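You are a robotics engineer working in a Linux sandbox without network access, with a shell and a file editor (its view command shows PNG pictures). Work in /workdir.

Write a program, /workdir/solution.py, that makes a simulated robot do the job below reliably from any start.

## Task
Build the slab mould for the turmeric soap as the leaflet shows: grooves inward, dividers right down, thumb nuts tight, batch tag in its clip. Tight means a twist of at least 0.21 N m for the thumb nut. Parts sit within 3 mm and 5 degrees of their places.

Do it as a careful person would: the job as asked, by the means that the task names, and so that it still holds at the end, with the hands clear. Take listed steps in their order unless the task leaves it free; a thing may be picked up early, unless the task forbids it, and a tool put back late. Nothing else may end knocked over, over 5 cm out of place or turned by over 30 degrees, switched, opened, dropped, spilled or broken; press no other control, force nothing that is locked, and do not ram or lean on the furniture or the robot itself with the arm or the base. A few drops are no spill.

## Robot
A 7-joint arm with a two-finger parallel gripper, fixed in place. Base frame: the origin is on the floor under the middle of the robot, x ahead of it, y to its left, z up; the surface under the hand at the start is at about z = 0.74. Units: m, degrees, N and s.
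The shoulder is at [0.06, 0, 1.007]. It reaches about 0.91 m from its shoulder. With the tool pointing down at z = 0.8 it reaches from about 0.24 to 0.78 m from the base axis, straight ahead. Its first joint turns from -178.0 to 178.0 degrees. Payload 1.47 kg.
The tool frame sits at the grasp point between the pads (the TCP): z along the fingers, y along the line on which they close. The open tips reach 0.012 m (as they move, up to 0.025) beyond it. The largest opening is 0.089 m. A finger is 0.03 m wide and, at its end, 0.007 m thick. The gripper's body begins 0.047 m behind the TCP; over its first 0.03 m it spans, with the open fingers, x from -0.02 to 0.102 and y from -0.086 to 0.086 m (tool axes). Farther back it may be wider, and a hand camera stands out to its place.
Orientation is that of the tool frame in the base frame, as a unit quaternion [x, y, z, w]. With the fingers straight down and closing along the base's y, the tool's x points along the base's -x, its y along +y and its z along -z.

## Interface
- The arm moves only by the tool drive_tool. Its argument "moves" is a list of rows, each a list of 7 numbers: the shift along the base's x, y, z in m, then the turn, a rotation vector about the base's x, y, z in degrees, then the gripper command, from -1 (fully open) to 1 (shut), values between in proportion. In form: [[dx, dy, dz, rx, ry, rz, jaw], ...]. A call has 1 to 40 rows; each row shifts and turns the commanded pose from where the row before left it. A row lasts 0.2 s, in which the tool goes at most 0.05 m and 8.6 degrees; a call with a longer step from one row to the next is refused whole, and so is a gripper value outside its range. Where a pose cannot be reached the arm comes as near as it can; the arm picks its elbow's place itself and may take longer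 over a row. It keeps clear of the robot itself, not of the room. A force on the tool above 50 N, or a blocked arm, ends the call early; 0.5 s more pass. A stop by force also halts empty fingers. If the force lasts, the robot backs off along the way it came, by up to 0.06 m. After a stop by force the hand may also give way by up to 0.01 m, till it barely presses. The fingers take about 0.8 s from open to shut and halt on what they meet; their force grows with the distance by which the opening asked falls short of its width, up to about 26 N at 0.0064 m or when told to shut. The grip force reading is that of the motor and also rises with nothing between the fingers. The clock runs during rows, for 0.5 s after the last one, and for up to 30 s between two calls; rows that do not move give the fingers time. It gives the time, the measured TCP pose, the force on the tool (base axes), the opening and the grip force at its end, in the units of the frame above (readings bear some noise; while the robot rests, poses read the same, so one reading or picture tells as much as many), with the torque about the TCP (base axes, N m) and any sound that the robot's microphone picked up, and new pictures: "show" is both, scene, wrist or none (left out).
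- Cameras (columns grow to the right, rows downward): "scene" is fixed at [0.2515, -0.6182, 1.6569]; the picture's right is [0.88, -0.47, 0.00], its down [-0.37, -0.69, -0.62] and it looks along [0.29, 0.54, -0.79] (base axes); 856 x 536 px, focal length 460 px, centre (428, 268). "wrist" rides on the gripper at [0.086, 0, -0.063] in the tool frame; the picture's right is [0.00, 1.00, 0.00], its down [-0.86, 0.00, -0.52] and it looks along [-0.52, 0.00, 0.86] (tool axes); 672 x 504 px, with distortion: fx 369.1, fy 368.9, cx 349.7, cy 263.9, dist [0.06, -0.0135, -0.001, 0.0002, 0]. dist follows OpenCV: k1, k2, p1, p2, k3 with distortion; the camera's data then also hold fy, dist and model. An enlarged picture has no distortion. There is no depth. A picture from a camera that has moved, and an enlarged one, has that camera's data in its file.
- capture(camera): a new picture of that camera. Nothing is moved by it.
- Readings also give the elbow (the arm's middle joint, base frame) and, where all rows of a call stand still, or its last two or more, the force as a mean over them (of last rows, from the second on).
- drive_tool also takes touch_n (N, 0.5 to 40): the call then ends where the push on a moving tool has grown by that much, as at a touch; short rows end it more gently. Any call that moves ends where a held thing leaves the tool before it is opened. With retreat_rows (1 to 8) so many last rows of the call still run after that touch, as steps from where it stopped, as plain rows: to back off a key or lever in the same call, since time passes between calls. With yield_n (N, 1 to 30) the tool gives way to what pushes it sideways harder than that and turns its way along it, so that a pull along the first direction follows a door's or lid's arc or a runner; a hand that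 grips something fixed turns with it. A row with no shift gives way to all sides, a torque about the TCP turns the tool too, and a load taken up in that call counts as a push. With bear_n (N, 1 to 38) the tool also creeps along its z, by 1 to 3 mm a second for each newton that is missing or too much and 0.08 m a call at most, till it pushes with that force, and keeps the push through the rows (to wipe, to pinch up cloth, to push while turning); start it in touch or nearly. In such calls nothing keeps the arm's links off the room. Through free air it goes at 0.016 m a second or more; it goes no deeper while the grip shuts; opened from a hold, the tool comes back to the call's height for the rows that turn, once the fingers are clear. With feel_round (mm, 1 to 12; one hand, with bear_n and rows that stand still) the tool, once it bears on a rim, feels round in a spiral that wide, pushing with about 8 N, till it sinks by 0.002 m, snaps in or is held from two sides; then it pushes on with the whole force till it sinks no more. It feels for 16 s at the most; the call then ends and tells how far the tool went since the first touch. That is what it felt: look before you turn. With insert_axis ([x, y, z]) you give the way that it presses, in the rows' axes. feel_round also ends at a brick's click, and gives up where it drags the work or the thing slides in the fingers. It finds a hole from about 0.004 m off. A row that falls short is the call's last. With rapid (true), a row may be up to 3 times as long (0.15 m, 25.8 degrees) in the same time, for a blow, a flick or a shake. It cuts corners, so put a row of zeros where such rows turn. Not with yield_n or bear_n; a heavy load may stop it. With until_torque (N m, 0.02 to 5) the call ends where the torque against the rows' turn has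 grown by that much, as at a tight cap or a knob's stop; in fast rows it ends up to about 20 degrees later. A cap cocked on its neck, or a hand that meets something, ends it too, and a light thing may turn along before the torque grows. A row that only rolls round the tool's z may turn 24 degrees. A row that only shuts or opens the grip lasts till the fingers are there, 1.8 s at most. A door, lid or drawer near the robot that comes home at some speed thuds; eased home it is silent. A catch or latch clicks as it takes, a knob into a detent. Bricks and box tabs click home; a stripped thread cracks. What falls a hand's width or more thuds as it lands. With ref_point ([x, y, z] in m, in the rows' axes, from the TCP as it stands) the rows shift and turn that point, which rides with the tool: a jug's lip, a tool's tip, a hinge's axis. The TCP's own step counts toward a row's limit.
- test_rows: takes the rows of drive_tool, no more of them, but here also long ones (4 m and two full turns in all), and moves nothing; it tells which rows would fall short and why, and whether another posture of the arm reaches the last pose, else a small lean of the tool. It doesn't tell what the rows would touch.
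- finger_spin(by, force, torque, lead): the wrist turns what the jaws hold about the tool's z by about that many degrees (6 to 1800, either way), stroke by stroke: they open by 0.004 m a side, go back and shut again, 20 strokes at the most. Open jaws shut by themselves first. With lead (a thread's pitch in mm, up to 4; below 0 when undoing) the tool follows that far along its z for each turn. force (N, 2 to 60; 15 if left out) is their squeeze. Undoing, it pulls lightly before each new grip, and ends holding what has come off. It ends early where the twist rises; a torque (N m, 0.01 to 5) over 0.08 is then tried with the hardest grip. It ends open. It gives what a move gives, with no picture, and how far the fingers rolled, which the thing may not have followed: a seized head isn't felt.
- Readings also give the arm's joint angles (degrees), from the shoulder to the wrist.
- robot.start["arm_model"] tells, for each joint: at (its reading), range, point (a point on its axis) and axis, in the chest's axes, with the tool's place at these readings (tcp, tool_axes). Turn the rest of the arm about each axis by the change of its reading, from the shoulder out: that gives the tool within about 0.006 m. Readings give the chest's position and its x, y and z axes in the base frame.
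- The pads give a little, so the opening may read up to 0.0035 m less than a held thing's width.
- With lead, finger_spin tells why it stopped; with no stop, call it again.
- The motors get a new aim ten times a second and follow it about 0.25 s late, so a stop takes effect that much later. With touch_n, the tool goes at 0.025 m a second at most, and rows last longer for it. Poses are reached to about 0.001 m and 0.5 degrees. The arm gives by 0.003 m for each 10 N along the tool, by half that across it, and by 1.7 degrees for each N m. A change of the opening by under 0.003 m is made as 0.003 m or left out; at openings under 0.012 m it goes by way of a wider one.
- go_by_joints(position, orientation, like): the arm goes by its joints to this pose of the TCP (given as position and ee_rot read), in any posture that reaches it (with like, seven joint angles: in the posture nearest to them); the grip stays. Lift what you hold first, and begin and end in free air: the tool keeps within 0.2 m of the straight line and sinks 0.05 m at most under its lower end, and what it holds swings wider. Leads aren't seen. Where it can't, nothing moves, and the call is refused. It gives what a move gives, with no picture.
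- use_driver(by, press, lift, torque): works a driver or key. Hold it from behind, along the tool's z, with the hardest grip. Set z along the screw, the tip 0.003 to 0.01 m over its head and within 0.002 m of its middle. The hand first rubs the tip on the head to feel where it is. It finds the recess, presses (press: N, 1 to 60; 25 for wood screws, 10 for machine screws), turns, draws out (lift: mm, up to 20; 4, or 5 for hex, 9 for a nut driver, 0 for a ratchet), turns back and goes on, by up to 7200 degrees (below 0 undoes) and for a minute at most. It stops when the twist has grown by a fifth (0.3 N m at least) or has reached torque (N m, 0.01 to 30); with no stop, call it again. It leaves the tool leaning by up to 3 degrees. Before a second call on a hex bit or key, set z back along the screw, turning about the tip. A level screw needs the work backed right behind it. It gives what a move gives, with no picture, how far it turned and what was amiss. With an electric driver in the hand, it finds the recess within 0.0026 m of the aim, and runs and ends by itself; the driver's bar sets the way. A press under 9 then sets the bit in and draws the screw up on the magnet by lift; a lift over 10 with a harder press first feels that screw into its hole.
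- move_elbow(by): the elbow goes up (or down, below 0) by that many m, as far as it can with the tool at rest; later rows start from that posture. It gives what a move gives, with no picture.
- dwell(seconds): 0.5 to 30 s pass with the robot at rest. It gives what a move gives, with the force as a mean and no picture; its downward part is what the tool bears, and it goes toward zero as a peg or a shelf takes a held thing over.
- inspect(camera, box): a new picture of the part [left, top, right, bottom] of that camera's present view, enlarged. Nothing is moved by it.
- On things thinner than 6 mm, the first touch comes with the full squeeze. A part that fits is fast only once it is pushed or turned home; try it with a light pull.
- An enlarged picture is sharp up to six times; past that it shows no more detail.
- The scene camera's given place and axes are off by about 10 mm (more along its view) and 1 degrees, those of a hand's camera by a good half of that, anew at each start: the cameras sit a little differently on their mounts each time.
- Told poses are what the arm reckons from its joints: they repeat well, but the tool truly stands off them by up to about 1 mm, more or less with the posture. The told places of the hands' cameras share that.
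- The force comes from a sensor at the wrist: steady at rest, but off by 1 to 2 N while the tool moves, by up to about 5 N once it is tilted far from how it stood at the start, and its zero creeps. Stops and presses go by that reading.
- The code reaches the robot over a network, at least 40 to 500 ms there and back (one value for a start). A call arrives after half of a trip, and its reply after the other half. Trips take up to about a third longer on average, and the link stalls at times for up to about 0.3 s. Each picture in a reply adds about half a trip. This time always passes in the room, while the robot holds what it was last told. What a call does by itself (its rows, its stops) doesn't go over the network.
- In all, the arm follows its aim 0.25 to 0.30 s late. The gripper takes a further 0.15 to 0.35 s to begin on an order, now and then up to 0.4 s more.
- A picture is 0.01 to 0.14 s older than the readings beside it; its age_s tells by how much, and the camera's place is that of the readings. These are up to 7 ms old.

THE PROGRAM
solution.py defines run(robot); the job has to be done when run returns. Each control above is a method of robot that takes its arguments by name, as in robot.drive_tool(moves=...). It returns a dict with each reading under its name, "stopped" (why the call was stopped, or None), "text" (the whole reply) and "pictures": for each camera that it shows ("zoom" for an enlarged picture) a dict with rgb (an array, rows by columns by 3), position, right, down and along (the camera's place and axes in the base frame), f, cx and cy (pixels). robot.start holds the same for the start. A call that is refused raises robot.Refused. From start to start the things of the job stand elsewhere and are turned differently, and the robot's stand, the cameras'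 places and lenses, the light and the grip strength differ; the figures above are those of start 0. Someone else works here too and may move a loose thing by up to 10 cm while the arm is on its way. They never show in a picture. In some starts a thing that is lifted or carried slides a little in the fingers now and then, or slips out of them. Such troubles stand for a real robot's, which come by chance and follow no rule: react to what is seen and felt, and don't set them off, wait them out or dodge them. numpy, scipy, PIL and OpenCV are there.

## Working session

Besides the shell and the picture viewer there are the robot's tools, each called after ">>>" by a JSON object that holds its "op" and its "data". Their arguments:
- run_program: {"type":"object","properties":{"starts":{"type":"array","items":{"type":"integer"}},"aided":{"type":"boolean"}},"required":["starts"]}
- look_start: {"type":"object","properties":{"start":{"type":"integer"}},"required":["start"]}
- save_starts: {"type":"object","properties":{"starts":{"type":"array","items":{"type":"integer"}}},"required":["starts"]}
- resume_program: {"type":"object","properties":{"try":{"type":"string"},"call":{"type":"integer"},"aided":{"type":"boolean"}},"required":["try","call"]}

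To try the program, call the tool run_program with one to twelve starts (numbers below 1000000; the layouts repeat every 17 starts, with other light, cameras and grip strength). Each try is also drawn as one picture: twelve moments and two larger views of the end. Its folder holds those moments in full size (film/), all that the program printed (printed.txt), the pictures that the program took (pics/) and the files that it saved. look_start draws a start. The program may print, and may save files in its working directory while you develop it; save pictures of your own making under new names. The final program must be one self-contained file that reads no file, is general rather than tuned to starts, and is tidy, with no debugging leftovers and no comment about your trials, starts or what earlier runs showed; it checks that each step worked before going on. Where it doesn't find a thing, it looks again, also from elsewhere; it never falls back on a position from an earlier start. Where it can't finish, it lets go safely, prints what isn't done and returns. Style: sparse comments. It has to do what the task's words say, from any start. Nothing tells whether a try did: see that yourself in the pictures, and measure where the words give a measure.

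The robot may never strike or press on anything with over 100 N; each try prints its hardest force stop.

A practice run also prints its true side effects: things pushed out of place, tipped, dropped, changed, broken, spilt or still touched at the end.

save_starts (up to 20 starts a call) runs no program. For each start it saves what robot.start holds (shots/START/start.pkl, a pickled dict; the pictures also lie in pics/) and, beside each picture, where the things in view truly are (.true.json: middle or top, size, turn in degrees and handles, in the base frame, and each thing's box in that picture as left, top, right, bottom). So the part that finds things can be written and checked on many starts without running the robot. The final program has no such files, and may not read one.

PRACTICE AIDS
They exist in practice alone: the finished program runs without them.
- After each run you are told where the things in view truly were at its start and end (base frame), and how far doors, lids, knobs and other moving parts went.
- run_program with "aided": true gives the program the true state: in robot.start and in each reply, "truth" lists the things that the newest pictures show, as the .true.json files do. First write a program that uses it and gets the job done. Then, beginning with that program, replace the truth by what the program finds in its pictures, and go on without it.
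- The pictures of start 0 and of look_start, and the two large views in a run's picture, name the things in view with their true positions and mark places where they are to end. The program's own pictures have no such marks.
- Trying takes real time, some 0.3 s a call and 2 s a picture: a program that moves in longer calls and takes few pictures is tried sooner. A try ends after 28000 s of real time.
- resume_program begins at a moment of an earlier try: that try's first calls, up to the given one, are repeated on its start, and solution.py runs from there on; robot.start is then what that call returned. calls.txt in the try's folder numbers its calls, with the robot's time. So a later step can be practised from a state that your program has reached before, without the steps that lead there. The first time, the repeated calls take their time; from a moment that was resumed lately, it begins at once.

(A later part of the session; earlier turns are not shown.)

```bash
cd /workdir; cat src/c_shapes.py src/d_edges.py
```

```text
# ---------------------------------------------------------------- shapes

class Shape:
    """A block with notches and upright holes, in mm: kept as boxes and as points along its edges."""

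    def __init__(self, size, cuts=(), holes=(), rounding=0.6, centre=(0, 0, 0)):
        self.half = np.array(size) / 2 * MM
        self.rounding = rounding * MM
        self.edges = np.zeros((0, 4, 3))
        cuts = np.array(cuts, float).reshape(-1, 2, 3) * MM
        grid = [np.unique(np.clip(np.r_[-h, h, cuts[:, :, a].ravel()], -h, h)) for a, h in enumerate(self.half)]
        middles = np.stack(np.meshgrid(*[(g[1:] + g[:-1]) / 2 for g in grid], indexing="ij"), -1)
        full = np.ones(middles.shape[:3], bool)
        for lo, hi in cuts:
            full &= ~((middles > lo) & (middles < hi)).all(-1)
        self.boxes = np.array([[[g[i + k] for g, i in zip(grid, cell)] for k in (0, 1)] for cell in np.argwhere(full)])
        full = np.pad(full, 1)
        for a, b, c in ((0, 1, 2), (1, 2, 0), (2, 0, 1)):
            cells, axes = full.transpose(a, b, c), np.eye(3)[[a, b, c]]
            for i, j, k in np.ndindex(len(grid[a]) - 1, len(grid[b]), len(grid[c])):
                around = cells[i + 1, j:j + 2, k:k + 2]
                if around.sum() == 1 and grid[a][i + 1] - grid[a][i] > 2.5 * MM:
                    u, v = 1 - 2 * np.argwhere(around)[0]
                    ends = [[s, grid[b][j], grid[c][k]] @ axes for s in grid[a][i:i + 2]]
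                    self.add_line(*ends, u * axes[1], v * axes[2])
        for x in holes:
            for side in (-1, 1):
                self.add_ring(np.array([x * MM, 0, side * self.half[2]]), -4 * MM, side * EZ)
        self.edges[:, 0] += np.array(centre) * MM
        self.boxes += np.array(centre) * MM
        self.hull = np.array([[self.boxes[:, 0].min(0), self.boxes[:, 1].max(0)]])

    def add_line(self, a, b, face, other):
        length = norm(b - a)
        n = int(np.clip(np.sqrt(length / MM) * 1.5, 4, 30))
        rows = [[a + s * (b - a), (b - a) / length, face, other] for s in (np.arange(n) + 0.75) / (n + 0.5)]
        self.edges = np.concatenate([self.edges, rows])

    def add_ring(self, centre, radius, face, n=16, lobes=0.0):
        """A rim round an upright axis; a radius below zero is a hole's."""
        rows = []
        for angle in 2 * np.pi * np.arange(n) / n:
            ray, r = rot(EZ, angle) @ EX, abs(radius) + lobes * np.cos(8 * angle)
            along = unit(r * np.cross(EZ, ray) - 8 * lobes * np.sin(8 * angle) * ray)
            rows.append([centre + r * ray, along, face, np.sign(radius) * np.cross(along, EZ)])
        self.edges = np.concatenate([self.edges, rows])


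def grooves(places, width, face):
    return [[(x - width / 2, face - 4, -99), (x + width / 2, 99, 99)] for x in places]


def slots(places, side):
    """Slots to the middle from the top (side 1) or the bottom (side -1), with wider mouths."""
    return [np.sort([(x - half, -99, side * z), (x + half, 99, side * 99)], axis=0)
            for x in places for half, z in ((2.7, -0.5), (3.7, 22.6))]


STUDS = np.array([(-134, -88, 0), (-134, 88, 0), (134, 88, 0), (134, -88, 0)]) * MM
STUD_HEIGHT = 0.073
SHEET = np.array([(-108, -79, 0), (108, -79, 0), (108, 79, 0), (-108, 79, 0)]) * MM
CROSSINGS = (-66, -22, 22, 66)


def base_shape():
    shape = Shape((320, 240, 20), rounding=0, centre=(0, 0, -10))
    shape.edges = shape.edges[:0]
    for a, b in zip(SHEET, np.roll(SHEET, 1, 0)):
        shape.add_line(a, (a + b) / 2, EZ, EZ)
        shape.add_line((a + b) / 2, b, EZ, EZ)
    studs = [[p - [0.003, 0.003, 0], p + [0.003, 0.003, STUD_HEIGHT]] for p in STUDS]
    shape.boxes = shape.hull = np.concatenate([shape.boxes, studs])
    return shape


def nut_shape():
    shape = Shape((28, 28, 17), rounding=0.8)
    shape.edges = shape.edges[:0]
    for z, side in ((0.0085, 1), (-0.0035, -1)):
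        shape.add_ring(z * EZ, 0.01335, side * EZ, 48, lobes=0.0006)
        shape.add_ring(side * 0.0085 * EZ, -0.0031, side * EZ)
    shape.add_ring(-0.0085 * EZ, 0.007, -EZ)
    shape.boxes = np.array([[(-x, -y, z), (x, y, 8.5)] for x, y, z in
                            ((11, 4.5, -3), (4.5, 11, -3), (8.5, 8.5, -3), (4.5, 4.5, -8.5))]) * MM
    return shape


def tag_shape():
    shape = Shape((50, 3, 82), rounding=0.3)
    shape.edges = shape.edges[:0]
    half = np.array([(12, 0, -41), (12, 0, 3), (25, 0, 9), (25, 0, 41)]) * MM
    outline, y = np.vstack([half, half[::-1] * [-1, 1, 1]]), 0.0015 * EY
    for before, a, b in zip(np.roll(outline, 1, 0), outline, np.roll(outline, -1, 0)):
        rim = np.cross(EY, unit(b - a))
        shape.add_line(a + y, b + y, EY, rim)
        shape.add_line(a - y, b - y, -EY, rim)
        if rim @ (before - a) < 0:
            shape.add_line(a - y, a + y, np.cross(EY, unit(a - before)), rim)
    shape.boxes = shape.hull = np.array([[(-25, -1.5, 9), (25, 1.5, 41)], [(-12, -1.5, -41), (12, 1.5, 9)]]) * MM
    return shape


def blocks(boxes):
    """A shape that only takes up room; boxes are pairs of corners in m."""
    shape = Shape((1, 1, 1))
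    shape.edges, shape.boxes = shape.edges[:0], np.array(boxes, float)
    shape.hull = shape.boxes
    return shape


SHAPES = {
    "frame": blocks([[(0, 0, 0), (0, 0, 0)]]),
    "base": base_shape(),
    "clip": Shape((35, 13.4, 13.6), [[(-12.5, -2, -99), (12.5, 2, 99)]], centre=(0, -110, 6.8)),
    "long wall": Shape((292, 18, 50), grooves((-114, 114), 13.4, 9) + grooves(CROSSINGS, 5.4, 9), holes=(-134, 134)),
    "short wall": Shape((164.6, 12, 50), grooves((-27, 27), 5.4, 6)),
    "long divider": Shape((222.6, 4, 50), slots(CROSSINGS, 1), rounding=0.3),
    "cross divider": Shape((164.6, 4, 50), slots((-27, 27), -1), rounding=0.3),
    "clamp bar": Shape((208, 34, 12), holes=(-88, 88)),
    "thumb nut": nut_shape(),
    "batch tag": tag_shape(),
}


class Part:
    def __init__(self, kind, T, shape=None):
        self.kind = kind
        self.shape = shape or SHAPES[kind]
        self.T = T
        self.place = None
        self.support, self.examined = 1.0, False

    @property
    def p(self):
        return self.T[:3, 3]


def gripper_boxes(opening):
    """The fingers, their links and the body, in the tool frame."""
    y, tip = opening / 2, tip_reach(opening)
    half = np.array([[(-0.015, y, tip - 0.034), (0.015, y + 0.010, tip)],
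                     [(-0.016, y, tip - 0.052), (0.016, y + 0.016, tip - 0.034)],
                     [(-0.019, y, tip - 0.075), (0.019, y + 0.030, tip - 0.052)],
                     [(-0.020, 0.0, -0.12), (0.020, y / 2 + 0.052, tip - 0.070)]])
    return np.concatenate([half, np.sort(half * [1, -1, 1], axis=1)])


def fingertips(opening):
    """The outline of the nearly shut fingers, a known target in the tool frame."""
    shape = Shape((1, 1, 1), rounding=0, centre=(0, 0, -200))
    shape.edges = shape.edges[:0]
    for side in (-1, 1):
        for x, inner, outer, top in ((15, 2, 7, 23.4), (10, 8, 13.5, 11.3)):
            corners = [(x, inner, top), (x, outer, top), (x, outer, top - 16)]
            a, b, c = (np.array(corners) * MM + opening / 2 * EY) * [1, side, 1]
            shape.add_line(a, b, EX, EZ)
            shape.add_line(b, c, EX, side * EY)
    return shape


def gap(Ta, a, Tb, b):
    """The least clearance between boxes a at Ta and boxes b at Tb; below zero where they overlap."""
    T = inv(Ta) @ Tb
    R = T[:3, :3]
    apart = apply(T, b.mean(1))[None] - a.mean(1)[:, None]
    half_a, half_b = (a[:, 1] - a[:, 0])[:, None] / 2, (b[:, 1] - b[:, 0])[None] / 2
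    along_a = np.abs(apart) - half_a - half_b @ np.abs(R).T
    along_b = np.abs(apart @ R) - half_b - half_a @ np.abs(R)
    return np.maximum(along_a.max(2), along_b.max(2)).min()


def hand_boxes(opening):
    """All of the hand that may strike something, in the tool frame."""
    y, tip = opening / 2, tip_reach(opening)
    half = np.array([[(-0.015, y, tip - 0.013), (0.015, y + 0.007, tip)],
                     [(-0.015, y, tip - 0.045), (0.015, y + 0.0135, tip - 0.013)],
                     [(-0.018, y, tip - 0.062), (0.018, y + 0.026, tip - 0.045)],
                     [(-0.020, 0.0, -0.090), (0.020, y / 2 + 0.062, -0.040)],
                     [(0.0, 0.0, -0.120), (0.115, 0.030, -0.047)],
                     [(-0.045, 0.0, -0.250), (0.045, 0.050, -0.080)]])
    return np.concatenate([half, np.sort(half * [1, -1, 1], axis=1)])


# ---------------------------------------------------------------- fitting shapes to pictures

CAMERA = pose([0.087, 0, -0.0627], np.array([[0, 1, 0], [-0.8561, 0, -0.5168], [-0.5168, 0, 0.8561]]).T)


class Lens:
    """What all pictures share: the camera's true seat, its blur and the colour of the light."""

    def __init__(self):
        self.seat = np.eye(4)
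        self.blur = 0.0
        self.cast = np.zeros(3)

    def sharpen(self, rgb):
        loss = np.exp(-0.5 * (2 * np.pi * self.blur * np.fft.fftfreq(32)) ** 2)
        kernel = np.fft.fftshift(np.fft.ifft(loss / (loss ** 2 + 0.01)).real)[11:22]
        return cv2.sepFilter2D(rgb, -1, kernel / kernel.sum(), kernel / kernel.sum())


class View:
    def __init__(self, picture, tool, opening, lens):
        self.rgb = lens.sharpen(np.ascontiguousarray(picture["rgb"], np.uint8))
        axes = np.array([picture["right"], picture["down"], picture["along"]]).T
        self.told = pose(picture["position"], Rotation.from_matrix(axes).as_matrix())
        self.f = picture["f"]
        self.centre = np.array([picture["cx"], picture["cy"]]) - 0.5
        self.size = np.array(self.rgb.shape[1::-1])
        self.tool, self.opening, self.lens = tool, opening, lens
        self.masks, self.covers = None, {}

    @property
    def camera(self):
        return self.told @ self.lens.seat

    def project(self, P):
        d = apply(inv(self.camera), P)
        return d[..., :2] / np.maximum(d[..., 2:], 1e-3) * self.f + self.centre

    def rays(self, uv):
        return np.concatenate([(uv - self.centre) / self.f, np.ones_like(uv[..., :1])], -1) @ self.camera[:3, :3].T

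    def sample(self, uv):
        flat = uv.astype(np.float32).reshape(-1, *uv.shape[-2:])
        colours = cv2.remap(self.rgb.astype(np.float32), flat, None, cv2.INTER_LINEAR, borderMode=cv2.BORDER_REPLICATE)
        return colours.reshape(*uv.shape[:-1], 3)

    def behind(self, P, T, boxes, margin=0.0):
        """Which of the points the boxes at T hide."""
        back = inv(T)
        eye = apply(back, self.camera[:3, 3])
        d = apply(back, P) - eye
        t = (boxes + [[-margin], [margin]] - eye) / np.where(np.abs(d) < 1e-9, 1e-9, d)[:, None, None]
        near, far = np.minimum(t[:, :, 0], t[:, :, 1]).max(2), np.maximum(t[:, :, 0], t[:, :, 1]).min(2)
        return ((near < far) & (near < 1) & (far > 0)).any(1)

    def covered(self, T, boxes, margin):
        """The pixels in which the boxes at T show."""
        key = T.tobytes(), boxes.tobytes()
        if key not in self.covers:
            width, height = self.size // 3
            uv = np.stack(np.meshgrid(np.arange(width), np.arange(height)), -1).reshape(-1, 2) * 3.0 + 1
            hit = self.behind(self.camera[:3, 3] + 2 * self.rays(uv), T, boxes, margin)
            self.covers[key] = hit.reshape(height, width).astype(np.uint8) * 255
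        return cv2.resize(self.covers[key], tuple(self.size.tolist())) > 75

    def sees(self, P, others=()):
        uv = self.project(P)
        seen = ((uv > 4) & (uv < self.size - 5)).all(1)
        seen[seen] = ~self.behind(P[seen], self.tool, gripper_boxes(self.opening), 0.0008)
        for other in others:
            seen[seen] = ~self.behind(P[seen], other.T, other.shape.hull, -0.0003)
        return seen


class Trace:
    """The edges of a part that one view shows, with the picture's contrast across them."""

    def __init__(self, part, view, others, reach, frame=None):
        frame = part.T if frame is None else frame
        R, camera = part.T[:3, :3], view.camera
        P = apply(part.T, part.shape.edges[:, 0])
        along, a, b = (part.shape.edges[:, k] @ R.T for k in (1, 2, 3))
        ray = unit(camera[:3, 3] - P)
        facing = np.stack([(a * ray).sum(1), (b * ray).sum(1)])
        keep = (facing.max(0) > 0.1) & (np.abs((along * ray).sum(1)) < 0.97)
        lifted = P + 0.0002 * (a + b)
        if part.kind != "fingers":
            keep[keep] = view.sees(lifted[keep], [other for other in others if other is not part])
        keep[keep] = ~view.behind(lifted[keep], part.T, part.shape.boxes)
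        self.n = int(keep.sum())
        if not self.n:
            return
        P, along, a, b, facing = P[keep], along[keep], a[keep], b[keep], facing[:, keep]
        flank = unit(np.cross(along, ray[keep]))
        flank *= np.sign((flank * (a + b)).sum(1, keepdims=True) + 1e-9)
        flank[facing.min(0) > 0] = unit(a + b)[facing.min(0) > 0]
        P = P + part.shape.rounding * (flank - a - b)
        self.local = part.shape.edges[keep]
        self.uv = view.project(P)
        slope = np.stack([view.project(P + 1e-5 * e) - self.uv for e in np.eye(3)], -1) / 1e-5
        tangent = unit(np.einsum("nij,nj->ni", slope, along))
        self.normal = tangent[:, ::-1] * [1, -1]
        outward = np.where((facing[0] > facing[1])[:, None], b, a)
        self.normal *= np.where(np.einsum("ni,nij,nj->n", self.normal, slope, outward) < 0, -1, 1)[:, None]
        g = np.einsum("ni,nij->nj", self.normal, slope)
        self.by_part = np.hstack([g @ frame[:3, :3], np.cross(P - frame[:3, 3], g) @ frame[:3, :3]])
        self.by_seat = -np.hstack([g @ camera[:3, :3], np.cross(P - camera[:3, 3], g) @ camera[:3, :3]])
        self.steps = np.arange(-reach - 1, reach + 1.1, 0.5)
        across = self.uv[:, None] + self.steps[:, None] * self.normal[:, None]
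        self.colours = view.sample(np.array([across + s * tangent[:, None] for s in (-1.5, 0, 1.5)])).mean(0)
        change = self.colours[:, 3:] - self.colours[:, :-3]
        self.steps = self.steps[3:] - 0.75
        self.contrast = norm(change, axis=2)
        relative = self.contrast / (norm(self.colours[:, 3:] + self.colours[:, :-3], axis=2) / 2 + 40)
        self.score = relative ** 2 / (relative ** 2 + 0.07 ** 2)
        self.peaks = np.zeros(self.score.shape, bool)
        self.peaks[:, 1:-1] = (self.contrast[:, 1:-1] >= self.contrast[:, :-2]) & (self.contrast[:, 1:-1] > self.contrast[:, 2:])

    def nearest(self, window):
        """Offset in pixels of the best edge near each point, and how clear it is."""
        rows = np.arange(self.n)
        worth = self.peaks * self.score * np.exp(-0.5 * (self.steps / window) ** 2)
        k = np.clip(worth.argmax(1), 1, len(self.steps) - 2)
        before, at, after = (self.contrast[rows, k + i] for i in (-1, 0, 1))
        offset = self.steps[k] + 0.25 * (after - before) / np.maximum(2 * at - before - after, 1e-6)
        return offset, self.score[rows, k] * self.peaks[rows, k]

    def votes(self, moves):
        """How well the edges are borne out after each of the small moves."""
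        ridge = cv2.GaussianBlur((self.peaks * self.score).astype(np.float32), (9, 1), 1.8) * 4.5
        k = np.rint((moves @ self.by_part.T - self.steps[0]) * 2).astype(int)
        inside = (k >= 0) & (k < len(self.steps))
        return (ridge[np.arange(self.n), np.clip(k, 0, len(self.steps) - 1)] * inside).sum(1)


def traces(group, views, others, reach):
    found = (Trace(part, view, others, reach, group[0].T) for part in group for view in views)
    return [trace for trace in found if trace.n]


def nudge(group, step):
    """Moves parts as one, by a step in the first one's frame."""
    motion = group[0].T @ twist(step) @ inv(group[0].T)
    for part in group:
        part.T = motion @ part.T


def search(group, views, others, spans):
    """Moves parts to the best place on a grid; spans maps one or two of the six freedoms to a range."""
    found = traces(group, views, others, 1)
    if not found:
        return
    lever = np.percentile(np.abs(np.vstack([trace.by_part for trace in found])), 90, axis=0)
    reach = min(70, 3 + int(sum(lever[k] * span for k, span in spans.items())))
    axes = [np.linspace(-span, span, 2 * int(min(30, lever[k] * span / 1.2 + 1)) + 1) for k, span in spans.items()]
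    moves = np.zeros((np.prod([len(axis) for axis in axes]), 6))
    moves[:, list(spans)] = np.stack(np.meshgrid(*axes), -1).reshape(-1, len(axes))
    votes = sum(trace.votes(moves) for trace in traces(group, views, others, reach))
    far = sum((moves[:, k] / span) ** 2 for k, span in spans.items())
    nudge(group, moves[np.argmax(votes - far)])


def solve(J, offset, clear, total, window):
    """One robust step of least squares, in units of the doubt; total is the way already gone. Also how well each point fits."""
    step = np.zeros(len(total))
    for scale in np.array([1.0, 0.7, 0.5, 0.5]) * window + 0.3:
        weight = clear / (1 + ((offset - J @ step) / scale) ** 2) ** 2
        step = np.linalg.solve(J.T * weight @ J + np.eye(len(total)), J.T * weight @ offset - total)
    total += step
    return step, np.minimum(1, clear / 0.3) * np.exp(-0.5 * (offset - J @ step) ** 2)


def refine(group, views, others, spread, windows=(2.5, 1.5, 1.0, 1.0)):
    """Fits parts, as one, to their edges; spread is the doubt in the six freedoms, in mm and degrees.

    Returns the share of the visible edge points that are borne out, and their number.
    """
    doubt, total = np.array(spread) * [MM, MM, MM, DEG, DEG, DEG], np.zeros(6)
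    for window in windows:
        found = traces(group, views, others, int(2 * window + 1))
        if not found:
            return 0.0, 0
        J = np.vstack([trace.by_part for trace in found]) * doubt
        step, fit = solve(J, *np.hstack([trace.nearest(window) for trace in found]), total, window)
        nudge(group, step * doubt)
    return fit.mean(), len(fit)


def calibrate(lens, base, loose, views, windows):
    """Fits the camera's seat together with the base, the loose parts and the fingertips. Returns the support."""
    parts = [base] + loose
    spreads = [[10, 10, 10, 1.2, 1.2, 1.2], [5, 5, 3, 0.1, 0.1, 2]] + [[2, 2, 2, 2, 2, 2]] * len(loose)
    doubt = (np.array(spreads) * [MM, MM, MM, DEG, DEG, DEG]).ravel()
    total = np.zeros(len(doubt))
    for window in windows:
        rows, offsets = [], []
        for view in views:
            tips = [Part("fingers", view.tool, fingertips(view.opening))] * (window < 5)
            for k, part in enumerate(parts + tips, 1):
                for trace in traces([part], [view], parts, int(2 * window + 1)):
                    J = np.zeros((trace.n, len(parts) + 2, 6))
                    J[:, 0], J[:, k] = trace.by_seat, trace.by_part
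                    rows.append(J[:, :-1].reshape(trace.n, -1) * doubt)
                    offsets.append(trace.nearest(window))
        if not rows:
            return 0.0
        step, fit = solve(np.vstack(rows), *np.hstack(offsets), total, window)
        seat, *steps = (step * doubt).reshape(-1, 6)
        lens.seat = lens.seat @ twist(seat)
        for part, step in zip(parts, steps):
            nudge([part], step)
    return fit.mean()


def blur_of(part, views):
    """The blur of the pictures in pixels, from how steep a part's edges are in them."""
    shares = []
    for trace in traces([part], views, [], 6):
        rows, k = np.arange(trace.n), np.clip(trace.contrast.argmax(1), 8, len(trace.steps) - 9)
        shares += list(trace.contrast[rows, k] / (norm(trace.colours[rows, k + 10] - trace.colours[rows, k - 7], axis=1) + 1e-6))
    return np.interp(np.median(shares), [0.5, 0.65, 0.8, 0.95], [1.05, 0.8, 0.55, 0.0])
```

```bash
cd /workdir; cat src/e_find.py src/f_plan.py
```

```text
# ---------------------------------------------------------------- finding the parts

TABLE = 0.74
COLOUR = {"clamp bar": "brown", "cross divider": "blue", "long divider": "white", "long wall": "wood",
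          "short wall": "wood", "batch tag": "yellow", "thumb nut": "dark"}
TURNED_OVER = pose(R=rot(EX, np.pi))
HALF_TURN = pose(R=rot(EZ, np.pi))
END_OVER_END = pose(R=rot(EY, np.pi))
CREDIBLE, SURE = 0.65, 0.83


def ramp(x, zero, one):
    return np.clip((x - zero) / (one - zero), 0, 1)


def colour_cast(views):
    pixels = np.log(np.vstack([view.rgb[:300:4, ::4].reshape(-1, 3) for view in views]) + 4.0)
    return np.median(pixels - pixels[:, 1:2], axis=0)


def colour_mask(view, colour):
    """How much each pixel has the colour; not a number where the hand hides it."""
    hidden = view.covered(view.tool, gripper_boxes(view.opening), 0.002)
    if view.masks is None:
        logs = (np.log(cv2.GaussianBlur(view.rgb.astype(np.float32), (3, 3), 0.7) + 4) - view.lens.cast).astype(np.float32)
        red, blue, light = logs[..., 0] - logs[..., 1], logs[..., 2] - logs[..., 1], logs.mean(-1)
        coarse = (np.where(hidden, np.median(light[~hidden]), light)[::4, ::4] * 44).astype(np.uint8)
        light = light - cv2.resize(cv2.medianBlur(coarse, 41).astype(np.float32) / 44, light.shape[::-1])
        warm = ramp(red + 0.35 * blue, 0.055, 0.085)
        masks = {"wood": warm * ramp(red + blue, 0.05, 0.0) * ramp(blue, -0.8, -0.65),
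                 "brown": warm * ramp(red + blue, 0.0, 0.05),
                 "blue": ramp(blue - red, 0.25, 0.4),
                 "yellow": ramp(blue, -0.65, -0.8),
                 "white": ramp(np.hypot(red, blue), 0.13, 0.08) * ramp(light, 0.05, 0.2),
                 "dark": ramp(np.hypot(red, blue - 0.03), 0.17, 0.11) * ramp(light, -0.3, -0.55)}
        view.masks = {name: (mask * 255).astype(np.uint8) for name, mask in masks.items()}
    return np.where(hidden, np.float32(np.nan), view.masks[colour] / np.float32(255))


class Plan:
    """A level grid of places, onto which pictures are laid."""
    CELL = 0.0015

    def __init__(self, frame, low, high):
        xs, ys = (np.arange(lo, hi, self.CELL) for lo, hi in zip(low, high))
        self.frame, self.low = frame, np.array(low)
        self.size = len(xs), len(ys)

    def layers(self, views, images, z):
        """What each image shows at the height z; not a number where it shows nothing."""
        cells = np.array([(0, 0), (1, 0), (1, 1), (0, 1)]) * self.size
        corners = np.array([self.place(cell, 0, z)[:3, 3] for cell in cells])
        layers = []
        for view, image in zip(views, images):
            seen = apply(inv(view.camera), corners) @ np.array([[view.f, 0, 0], [0, view.f, 0], [*view.centre, 1]])
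            H = np.linalg.lstsq(np.c_[cells, np.ones(4)], seen, rcond=None)[0].T
            layer = cv2.warpPerspective(image, H, self.size, flags=cv2.INTER_LINEAR | cv2.WARP_INVERSE_MAP, borderValue=np.nan)
            layer[np.add.outer(H[2, 1] * np.arange(self.size[1]), H[2, 0] * np.arange(self.size[0])) < -H[2, 2]] = np.nan
            layers.append(layer)
        return np.array(layers)

    def section(self, views, images, z):
        """The cut at the height z through what has the colour from every side."""
        layers = self.layers(views, images, z)
        return np.nan_to_num(np.fmin.reduce(layers)) * ((~np.isnan(layers)).sum(0) >= min(2, len(views)))

    def place(self, cell, yaw, z):
        T = self.frame @ pose([*(self.low + np.array(cell) * self.CELL), 0], rot(EZ, yaw))
        T[2, 3] = z
        return T

    def matches(self, image, rectangles, z, least, yaws=range(0, 180, 2)):
        """Poses at which a weighted sum of means over rectangles (weight, length, width) peaks, the best first."""
        rows, columns = np.nonzero(image > 0.5)
        if not len(rows):
            return []
        centre = np.array([columns.min() + columns.max(), rows.min() + rows.max()]) / 2
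        side = int(np.hypot(np.ptp(columns), np.ptp(rows))) + 60
        peaks = []
        for yaw in np.radians(yaws):
            R = rot(EZ, yaw)[:2, :2]
            back = np.c_[R, centre - R @ [side / 2, side / 2]]
            turned = cv2.warpAffine(image, back, (side, side), flags=cv2.INTER_LINEAR | cv2.WARP_INVERSE_MAP)
            score = sum(weight * cv2.blur(turned, tuple(int(s / self.CELL) | 1 for s in size))
                        for weight, *size in rectangles)
            for _ in range(8):
                _, best, _, (x, y) = cv2.minMaxLoc(score)
                if best < least:
                    break
                peaks.append((best, self.place(back @ [x, y, 1], yaw, z)))
                dx, dy = (int(s / self.CELL * 0.7) + 6 for s in rectangles[0][1:])
                score[max(0, y - dy):y + dy, max(0, x - dx):x + dx] = 0
        return [T for _, T in sorted(peaks, key=lambda peak: -peak[0])]


def band(inner, outer):
    """The rectangles whose sum is the mean between an inner and an outer one."""
    a, b = np.prod(inner), np.prod(outer)
    return [(b / (b - a), *outer), (-a / (b - a), *inner)]


def minus(rectangles):
    return [(-weight, *size) for weight, *size in rectangles]


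def find_base(views):
    """The base as a wooden frame round its liner, with the clip on the robot's side."""
    plan = Plan(np.eye(4), (0.1, -0.6), (0.95, 0.75))
    images = [colour_mask(view, "wood") + colour_mask(view, "brown") for view in views]
    layers = plan.layers(views, images, TABLE + 0.02)
    image = (np.nansum(layers, 0) / np.maximum(1, (~np.isnan(layers)).sum(0))).astype(np.float32)
    frame = band((0.22, 0.16), (0.32, 0.24)) + minus(band((0.33, 0.25), (0.36, 0.28))) + [(-0.3, 0.2, 0.14)]
    for T in plan.matches(image, frame, TABLE + 0.02, 0.3):
        return T if T[:2, 1] @ T[:2, 3] > 0 else T @ HALF_TURN
    return None


def unexplained(view, colour, known):
    """The colour's mask; not a number where the hand or a known part may account for the pixel."""
    image = colour_mask(view, colour)
    for part in known:
        cover = view.covered(part.T, part.shape.hull, 0.0015)
        if part.kind == "base":
            liner = view.covered(part.T, np.array([[SHEET[0] - MM * EZ, SHEET[2]]]) * 0.96, 0)
            own = {"wood": cover & ~liner, "brown": cover & ~liner, "white": cover}.get(colour, False)
            image[own & (image > 0.3)] = np.nan
        else:
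            image[cover & ((image < 0.5) | (colour == COLOUR.get(part.kind, "dark")))] = np.nan
    return image


def lock_on(part, views, others, rough=1.0):
    """Fits a roughly placed part in all six freedoms. Returns its support and the number of its edge points."""
    length = part.shape.half.max()
    if part.kind == "thumb nut":
        level = [Part("frame", pose(part.p)), part]
        search(level, views, others, {0: 0.008 * rough, 1: 0.008 * rough})
        search(level, views, others, {2: 0.006 * rough})
        refine([part], views, others, [3, 3, 3, 8, 8, 0], windows=(2.5, 1.5))
        search([part], views, others, {5: np.pi / 8})
    else:
        for scale in (rough, 0.5 * rough):
            search([part], views, others, {1: 0.005 * scale, 5: min(0.4, 0.005 * scale / length)})
            search([part], views, others, {2: 0.006 * scale, 4: min(0.2, 0.008 * scale / length)})
            search([part], views, others, {0: 0.1 * length * scale + 0.003, 3: 0.1 * scale})
    turn = min(10, 0.3 / length)
    refine([part], views, others, [3, 3, 3, 5, turn, turn])
    return refine([part], views, others, [2, 2, 2, 3, turn, turn], windows=(1.5, 1.0))


def best_fit(kind, poses, views, others, rough=1.0):
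    """The best of the fits from these poses, as a part with its support."""
    views = [view for view in views if view.sees(apply(poses[0], SHAPES[kind].half * [[-0.8], [0], [0.8]])).any()]
    fits = []
    for T in poses:
        part = Part(kind, T)
        part.support, count = lock_on(part, views, others, rough)
        part.support *= count > 40
        fits.append(((part.support - 0.6) * count ** 0.25, part))
    part = max(fits, key=lambda fit: fit[0])[1]
    if part.T[2, 2] < 0 and ("wall" in kind or "bar" in kind):
        part.T = part.T @ END_OVER_END
    if kind == "thumb nut" and part.T[2, 2] > 0.985:
        part.T = pose(part.p, rot(EZ, heading(part.T[:3, 0])))
    return part


def measure(kind, poses, views, others):
    """Like best_fit, but where the fit is poor it also tries postures and places that look alike."""
    part = best_fit(kind, poses, views, others)
    if part.support > SURE:
        return part
    if kind == "thumb nut":
        starts = [pose(poses[0][:3, 3], rot(EZ, yaw * DEG) @ rot(EX, tilt * DEG))
                  for tilt, step in ((0, 360), (180, 360), (45, 30), (90, 30), (135, 45)) for yaw in range(0, 360, step)]
    else:
        starts = [part.T @ turn for turn in (HALF_TURN, TURNED_OVER)]
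        starts += [part.T @ pose(0.004 * np.array([0, y, z])) for y, z in ((1, 1), (1, -1), (-1, 1), (-1, -1))]
    return best_fit(kind, [part.T] + starts, views, others, 0.7)


def overlaps(part, others):
    """Whether a part would take up the room of another. Over its place in the mould (others[0]) it may interlock."""
    inner = part.shape.hull + np.minimum(0.002, part.shape.half / 2) * [[1], [-1]]
    if any(norm((apply(others[0].T, place[:3, 3]) - part.p)[:2]) < 0.008 for place in PLACES[part.kind]) and part.T[2, 2] > 0.9:
        others = [other for other in others if other.kind == part.kind]
    return any(gap(part.T, inner, other.T, other.shape.hull) < -0.001 for other in others)


def upright_parts(kind, plan, views, known):
    """Guesses for parts that stand on the table or on a board."""
    length, width, height = 2 * SHAPES[kind].half
    images = [unexplained(view, COLOUR[kind], known) for view in views]
    racked = "divider" in kind or "tag" in kind
    cut = TABLE + height + (0.007 if kind == "long divider" else -0.001)
    size = (0.022, 0.022) if kind == "thumb nut" else (length, width)
    outline = [(1, *size)] + minus(band(np.add(size, 0.004), np.add(size, 0.02)))
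    yaws = [0] if kind == "thumb nut" else range(0, 180, 2)
    guesses = []
    for T in plan.matches(plan.section(views, images, cut), outline, TABLE + height / 2 + 0.004 * (1 + racked), 0.35, yaws):
        guess = Part(kind, T)
        if all(gap(T, guess.shape.hull, other.T, other.shape.hull) > -0.002 * (kind == "clamp bar") + 0.003 * racked
               for other in guesses) and len(guesses) < 8:
            guesses.append(guess)
    return guesses


def surface(shape, rng, n=360):
    """Points on a shape's hull, their normals and the area that each stands for."""
    points, normals, areas = [], [], []
    total = sum(2 * (hi - lo).prod() * (1 / (hi - lo)).sum() for lo, hi in shape.hull)
    for lo, hi in shape.hull:
        for axis, side in np.ndindex(3, 2):
            area = (hi - lo).prod() / (hi - lo)[axis]
            P = rng.uniform(lo, hi, (int(n * area / total) + 4, 3))
            P[:, axis] = (lo, hi)[side][axis]
            points.append(P)
            normals += [np.eye(3)[axis] * (2 * side - 1)] * len(P)
            areas += [area / len(P)] * len(P)
    return np.vstack(points), np.array(normals), np.array(areas)


def cover_colour(kind, start, views, images):
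    """The pose near start at which the part's outline covers the most of its colour and the least else."""
    rng = np.random.default_rng(0)
    P, N, areas = surface(SHAPES[kind], rng)
    worth = [np.pad(np.nan_to_num(2 * image - 1), 1) for image in images]
    mean = np.zeros(6)
    spread = np.diag(np.square([0.008 + 0.15 * SHAPES[kind].half[0], 0.008, 0.012, 0.45, 0.12, 0.08]))
    for _ in range(12):
        tries = rng.multivariate_normal(mean, spread, 200)
        R = start[:3, :3] @ Rotation.from_euler("xyz", tries[:, 3:]).as_matrix()
        points = P @ R.transpose(0, 2, 1) + (start[:3, 3] + tries[:, :3] @ start[:3, :3].T)[:, None]
        normals = N @ R.transpose(0, 2, 1)
        score = -np.maximum(0, TABLE - 0.001 - points[..., 2].min(1)) * 30
        for view, image in zip(views, worth):
            ray = view.camera[:3, 3] - points
            x, y = np.moveaxis(np.clip(np.rint(view.project(points)) + 1, 0, view.size + 1).astype(int), -1, 0)
            score = score + (np.maximum(0, (normals * ray).sum(2)) / norm(ray, axis=2) ** 3 * image[y, x]) @ areas
        elite = tries[np.argsort(score)[-25:]]
        mean, spread = elite.mean(0), 0.75 * np.cov(elite.T) + 0.25 * spread
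    return start @ pose(mean[:3], Rotation.from_euler("xyz", mean[3:]).as_matrix()), np.sort(score)[-25:].mean()


def fallen_part(kind, plan, views, known):
    """A part in any posture, from the patches of its colour that nothing known accounts for."""
    shape = SHAPES[kind]
    images = [unexplained(view, COLOUR[kind], known) for view in views]
    patches = []
    for z in TABLE + np.array([0.01, 0.025, 0.05, 0.075]):
        solid = cv2.morphologyEx((plan.section(views, images, z) > 0.5).astype(np.uint8), cv2.MORPH_OPEN, np.ones((3, 3)))
        count, labels, stats, _ = cv2.connectedComponentsWithStats(cv2.morphologyEx(solid, cv2.MORPH_CLOSE, np.ones((7, 7))))
        for k in range(1, count):
            size = stats[k, cv2.CC_STAT_AREA] * plan.CELL ** 2 / (4 * np.sort(shape.half)[1:].prod())
            if 0.12 < size < 2.5:
                cells = np.argwhere(labels == k)[:, ::-1]
                axis = np.linalg.eigh(np.cov(cells.T))[1][:, 1]
                patches.append((abs(np.log(size)), plan.place(cells.mean(0), heading(axis), z)))
    tried = []
    for _, T in sorted(patches, key=lambda patch: patch[0]):
        if len(tried) == 4 or any(norm((T[:3, 3] - p)[:2]) < 0.025 for p in tried):
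            continue
        tried.append(T[:3, 3])
        near = [k for k, view in enumerate(views) if view.sees(apply(T, shape.half * [[-0.5], [0], [0.5]])).any()]
        near_views, near_images = [views[k] for k in near], [images[k] for k in near]
        nut = kind == "thumb nut"
        turns = product(range(0, 360, 90) if kind == "batch tag" else [0], [0] if nut else (0, 45, 90, 135))
        covers = [cover_colour(kind, T @ pose(R=rot(EZ, yaw * DEG) @ rot(EX, roll * DEG)), near_views, near_images)
                  for yaw, roll in turns]
        covers.sort(key=lambda cover: -cover[1])
        starts = [pose(covers[0][0][:3, 3])] if nut else [cover @ flip for cover, _ in covers[:2] for flip in (np.eye(4), TURNED_OVER)]
        part = measure(kind, starts, near_views, known)
        log('    fallen?', kind, part.p * 1e3, part.T[2, :3], round(part.support, 2))  # dev
        if part.support > CREDIBLE and not overlaps(part, known):
            return part
    return None


def find_parts(views, mould, wanted, earlier=()):
    """The loose parts that the views show; wanted tells how many of each kind there are, earlier where some were."""
    plan = Plan(mould[0].T, (-0.72, -0.3), (0.72, 0.3))
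    found = []

    def missing(kind):
        return wanted[kind] - sum(part.kind == kind for part in found)

    def accept(fits, least):
        for part in sorted(fits, key=lambda part: -part.support):
            if part.support > least and missing(part.kind) and not overlaps(part, mould + found):
                found.append(part)

    accept([best_fit(part.kind, [part.T], views, mould + [other for other in earlier if norm(other.p - part.p) > 0.01], 0.5)
            for part in earlier], SURE - 0.05)
    for kind in filter(missing, COLOUR):
        guesses = upright_parts(kind, plan, views, mould + found)
        accept([measure(kind, [guess.T] + [guess.T @ HALF_TURN] * ("wall" in kind), views,
                        mould + found + [other for other in guesses if other is not guess]) for guess in guesses], CREDIBLE)
    for kind in COLOUR:
        while missing(kind):
            part = fallen_part(kind, plan, views, mould + found)
            if part is None:
                break
            found.append(part)
    return found


# ---------------------------------------------------------------- places and grips

ACROSS = rot(EZ, np.pi / 2)
PLACES = {
    "long wall": [pose([0, 0.0884, 0.025], rot(EZ, np.pi)), pose([0, -0.0884, 0.025])],
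    "short wall": [pose([0.114, 0, 0.025], ACROSS), pose([-0.114, 0, 0.025], ACROSS.T)],
    "long divider": [pose([0, y * MM, 0.025]) for y in (27, -27)],
    "cross divider": [pose([x * MM, 0, 0.025], ACROSS) for x in CROSSINGS],
    "clamp bar": [pose([x * MM, 0, 0.056], ACROSS) for x in (-134, 134)],
    "thumb nut": [pose(p + 0.0705 * EZ) for p in STUDS],
    "batch tag": [pose([0, -0.11, 0.041])],
}
ENTRY = {"long wall": 0.073, "short wall": 0.05, "long divider": 0.05, "cross divider": 0.05,
         "clamp bar": 0.023, "thumb nut": 0.011, "batch tag": 0.0136}
RACK_BLOCKS = {"long wall": 0.095, "short wall": 0.055, "long divider": 0.09, "cross divider": 0.055, "batch tag": 0.0}
DEPTHS = {"clamp bar": (10,), "thumb nut": (13,), "batch tag": (28, 20)}
PITCHES = (0, 10, -10, 20, -20, 28, -28, 36, -36, 45, -45)
TRAY = TABLE + 0.008


class Grip:
    """A way to hold a part: the tool's pose G in the part's frame."""

    def __init__(self, G, width, cost, spare=0.014):
        self.G, self.width, self.cost = G, width, cost
        self.opening = width + spare
        self.path = [G]

    def turned(self, turn):
        self.G, self.path = turn @ self.G, [turn @ G for G in self.path]
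        return self


def grip_from(side, height, width, yaw, pitch, depth, offset, cost, spare=0.014):
    """Fingers down onto the face that the rotation side turns up, their lowest corner depth below it."""
    R, corner = hand(yaw * DEG, pitch * DEG), 0.015 * abs(np.sin(pitch * DEG))
    tip = np.array([offset, 0, height - depth + corner]) + R[:, 2] * [1, 1, 0] * max(0.0, depth - corner) / 2
    G = pose(R=side) @ pose(tip - R[:, 2] * tip_reach(width), R)
    return Grip(G, width, cost + 3 * abs(pitch * DEG) + 25 * abs(offset), spare)


def offsets(part):
    """Places along a part at which it can be held without tilting."""
    limit = {"thumb nut": 0, "batch tag": 0, "long wall": 0.03}.get(part.kind, 0.045)
    return sorted({s * x for x in np.arange(0, limit + 1e-6, 0.015) for s in (1, -1)})


def top_grips(part):
    """Grips from the top, by the thickness, with which a part can be put in."""
    half, nut = part.shape.half, part.kind == "thumb nut"
    ways = product(range(0, 360, 45 if nut else 180), [0] if nut else PITCHES,
                   enumerate(DEPTHS.get(part.kind, (36, 28, 18))), offsets(part), (0.014, 0.007))
    return [grip_from(np.eye(3), half[2], 2 * half[1], yaw, pitch, depth * MM, offset, 0.4 * rank + (spare < 0.01), spare)
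            for yaw, pitch, (rank, depth), offset, spare in ways]


def tipped(part, angle, side):
    """The turn that tips a part's top toward its +y, about its bottom edge on the given side."""
    return about(part.shape.half * [0, side, -1], rot(EX, -angle * DEG))


def leaning_grips(part):
    """Grips on a standing wall with the hand aslant: the wall tips toward it as the fingers shut."""
    grips = []
    for angle, yaw, pitch in product((8, -8, 15, -15), (0, 180), PITCHES):
        half = part.shape.half
        grip = grip_from(np.eye(3), half[2], 2 * half[1], yaw, pitch, 0.028, 0, 1.5 + abs(angle) / 8, 0.036)
        grip.path = [tipped(part, angle, np.sign(angle)) @ grip.G]
        grips.append(grip)
    return grips


def flat_grips(part):
    """Grips across a plate that lies on its face; on the thick long wall the hand may also lean across it, to reach farther."""
    half, up = part.shape.half, np.sign(part.T[2, 1])
    depth = 2 * half[1] + (0.002 if half[1] < 0.003 else -0.002)
    side, middle = rot(EX, -up * np.pi / 2), 0.0
    if part.kind == "batch tag":
        side, middle = np.array([EZ, np.cross(up * EY, EZ), up * EY]).T, 0.022
    rolls = (0, 8, -8, 14, -14) if part.kind == "long wall" else (0,)
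    grips = []
    for yaw, pitch, offset, roll in product((0, 180), PITCHES if half[1] > 0.003 else PITCHES[:3], offsets(part), rolls):
        grip = grip_from(side, half[1], 0.05, yaw, pitch, depth + 0.002 * bool(roll), offset + middle, abs(roll) / 4)
        grips.append(grip.turned(about(side @ [0, -0.025 * np.sign(roll), -half[1]], rot(EX, roll * DEG))))
    return grips


def lever_grips(part):
    """Grips by the thickness on a flat plate with air under its top edge: the slanting fingers pinch it and tip it up."""
    half, up = part.shape.half, np.sign(part.T[2, 1])
    corner = half * [0, -up, 1]
    grips = []
    for angle, depth, yaw, pitch in product((20, 30, 40, 46), (0.022, 0.018, 0.014), (0, 180), (0, 15, -15)):
        sin, cos = np.sin(angle * DEG), np.cos(angle * DEG)
        raised = tipped(part, up * angle, -up)
        grip = grip_from(np.eye(3), half[2], 2 * half[1], yaw, pitch, depth, 0, angle / 20 - depth * 60 + 1)
        pinch = (grip.width + depth * sin) / cos
        grip.opening = pinch + 0.008
        back = tip_reach(grip.width) - tip_reach(pinch)
        under = corner - apply(raised, corner) + up * raised[:3, 1] * ((pinch - grip.width) / 2 - 0.001)
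        grip.path = [shifted(raised @ grip.G, under) @ pose(back * EZ), raised @ grip.G]
        if (depth + grip.width * sin) / cos < 0.045:
            grips.append(grip)
    return grips


def upright_frame(part):
    """The turn after which a plate's higher long edge counts as its top."""
    return TURNED_OVER if part.T[2, 2] < 0 else np.eye(4)


def edge_grips(part):
    """Grips on a plate's higher long edge that do for moving it about: also shallow ones, and ones on its very ends."""
    half, turn = part.shape.half, upright_frame(part)
    ends = [] if part.kind in ("long wall", "batch tag") else [s * (half[0] - x) for s in (1, -1) for x in (0.012, 0.004, -0.002)]
    ways = product((0, 180), PITCHES[:7], ((0.028, 0), (0.018, 0.5), (0.011, 1.5)), offsets(part) + ends,
                   ((0.014, 0), (0.007, 0.7), (0.003, 2)))
    grips = [grip_from(np.eye(3), half[2], 2 * half[1], yaw, pitch, depth, offset, shallow + narrow, spare)
             for yaw, pitch, (depth, shallow), offset, (spare, narrow) in ways]
    if abs(part.T[2, 1]) > 0.3:
        grips += lever_grips(Part(part.kind, part.T @ turn))
    return [grip.turned(turn) for grip in grips]


def nut_grips(part):
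    """Grips on a nut in any posture, closing level and across its axis."""
    axis = part.T[:3, 2]
    yaws = [heading(-axis), heading(axis)] if abs(axis[2]) < 0.98 else np.radians(range(0, 360, 45))
    grips = []
    for yaw, pitch in product(yaws, PITCHES):
        R = hand(yaw, pitch * DEG)
        tip = part.p + R[:, 2] * 0.004
        tip[2] = max(tip[2], lowest(part.T, part.shape.boxes) + 0.002 + 0.015 * abs(np.sin(pitch * DEG)))
        slant = np.arccos(np.clip(-R[:, 2] @ axis, -1, 1)) - max(0, np.arccos(axis[2]) - np.pi / 2)
        grips.append(Grip(inv(part.T) @ pose(tip - R[:, 2] * tip_reach(0.028), R), 0.028, 4 * (pitch * DEG) ** 2 + 6 * slant ** 2))
    return grips


def rotvec_to_upright(T):
    axis = np.cross(T[:3, 2], EZ)
    return (unit(axis) if norm(axis) > 0.02 else T[:3, 0]) * np.arccos(np.clip(T[2, 2], -1, 1))


def lowest(T, boxes):
    return (apply(T, boxes.mean(1))[:, 2] - (boxes[:, 1] - boxes[:, 0]) / 2 @ np.abs(T[2, :3])).min()


def shelves(part, mould):
    """Poses on the half-built mould, in its frame, at which a flat plate has air under its top edge."""
    kind, half = part.kind, part.shape.half
    flat = rot(EX, np.sign(part.T[2, 1]) * np.pi / 2)
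    if kind == "batch tag":
        return [pose([s * 0.130, y, 0.062 + half[1]], rot(EZ, yaw) @ flat) for s in (-1, 1) for y in (0, 0.02, -0.02)
                for yaw in (np.pi / 2, -np.pi / 2) if (rot(EZ, yaw) @ flat)[0, 2] * s > 0]
    lines = [(np.array([0, 0, 0.05]), EY)]
    if "wall" in kind:
        lines = []
        for wall in (other for other in mould if other.kind == "long wall"):
            low, middle = (-0.12, 0.105) if kind == "long wall" else (-0.052, half[0])
            side = np.array([1, np.sign(wall.place[1, 3]), 1])
            slope = unit(np.array([0, 0.0794 - low, 0.05]))
            lines.append(((low * EY + slope * middle) * side, slope * side))
    poses = []
    for (middle, slope), x, way in product(lines, np.arange(-6, 7) * 0.011, (1, -1)):
        along = slope * way
        face = np.cross(EX, slope * np.sign(slope[1]))
        poses.append(pose(middle + x * EX + face * half[1], np.array([along, np.cross(face, along), face]).T @ flat))
    return poses


def furniture(site):
    """The leaflet behind the base, and the room's wall at the bench's end."""
    return [Part("leaflet", site @ pose([0, 0.17, -0.02], rot(EX, -20 * DEG)), blocks([[(-0.25, 0, 0), (0.25, 0.1, 0.35)]])),
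            Part("bench end", site, blocks([[(-1.0, -0.3, -0.02), (-0.63, 0.5, 0.8)]]))]


def racks(parts):
    """The blocks between which parts stand on the boards."""
    found = []
    for part in parts:
        if part.kind in RACK_BLOCKS and part.T[2, 2] > 0.999 and lowest(part.T, part.shape.hull) > TABLE + 0.005:
            x, (_, y, z) = RACK_BLOCKS[part.kind], part.shape.half
            pairs = [[(s * x - 0.009, -y - 0.008, -z), (s * x + 0.009, y + 0.008, 0.016 - z)] for s in (-1, 1)]
            found.append(Part("rack", part.T, blocks(pairs)))
    return found
```

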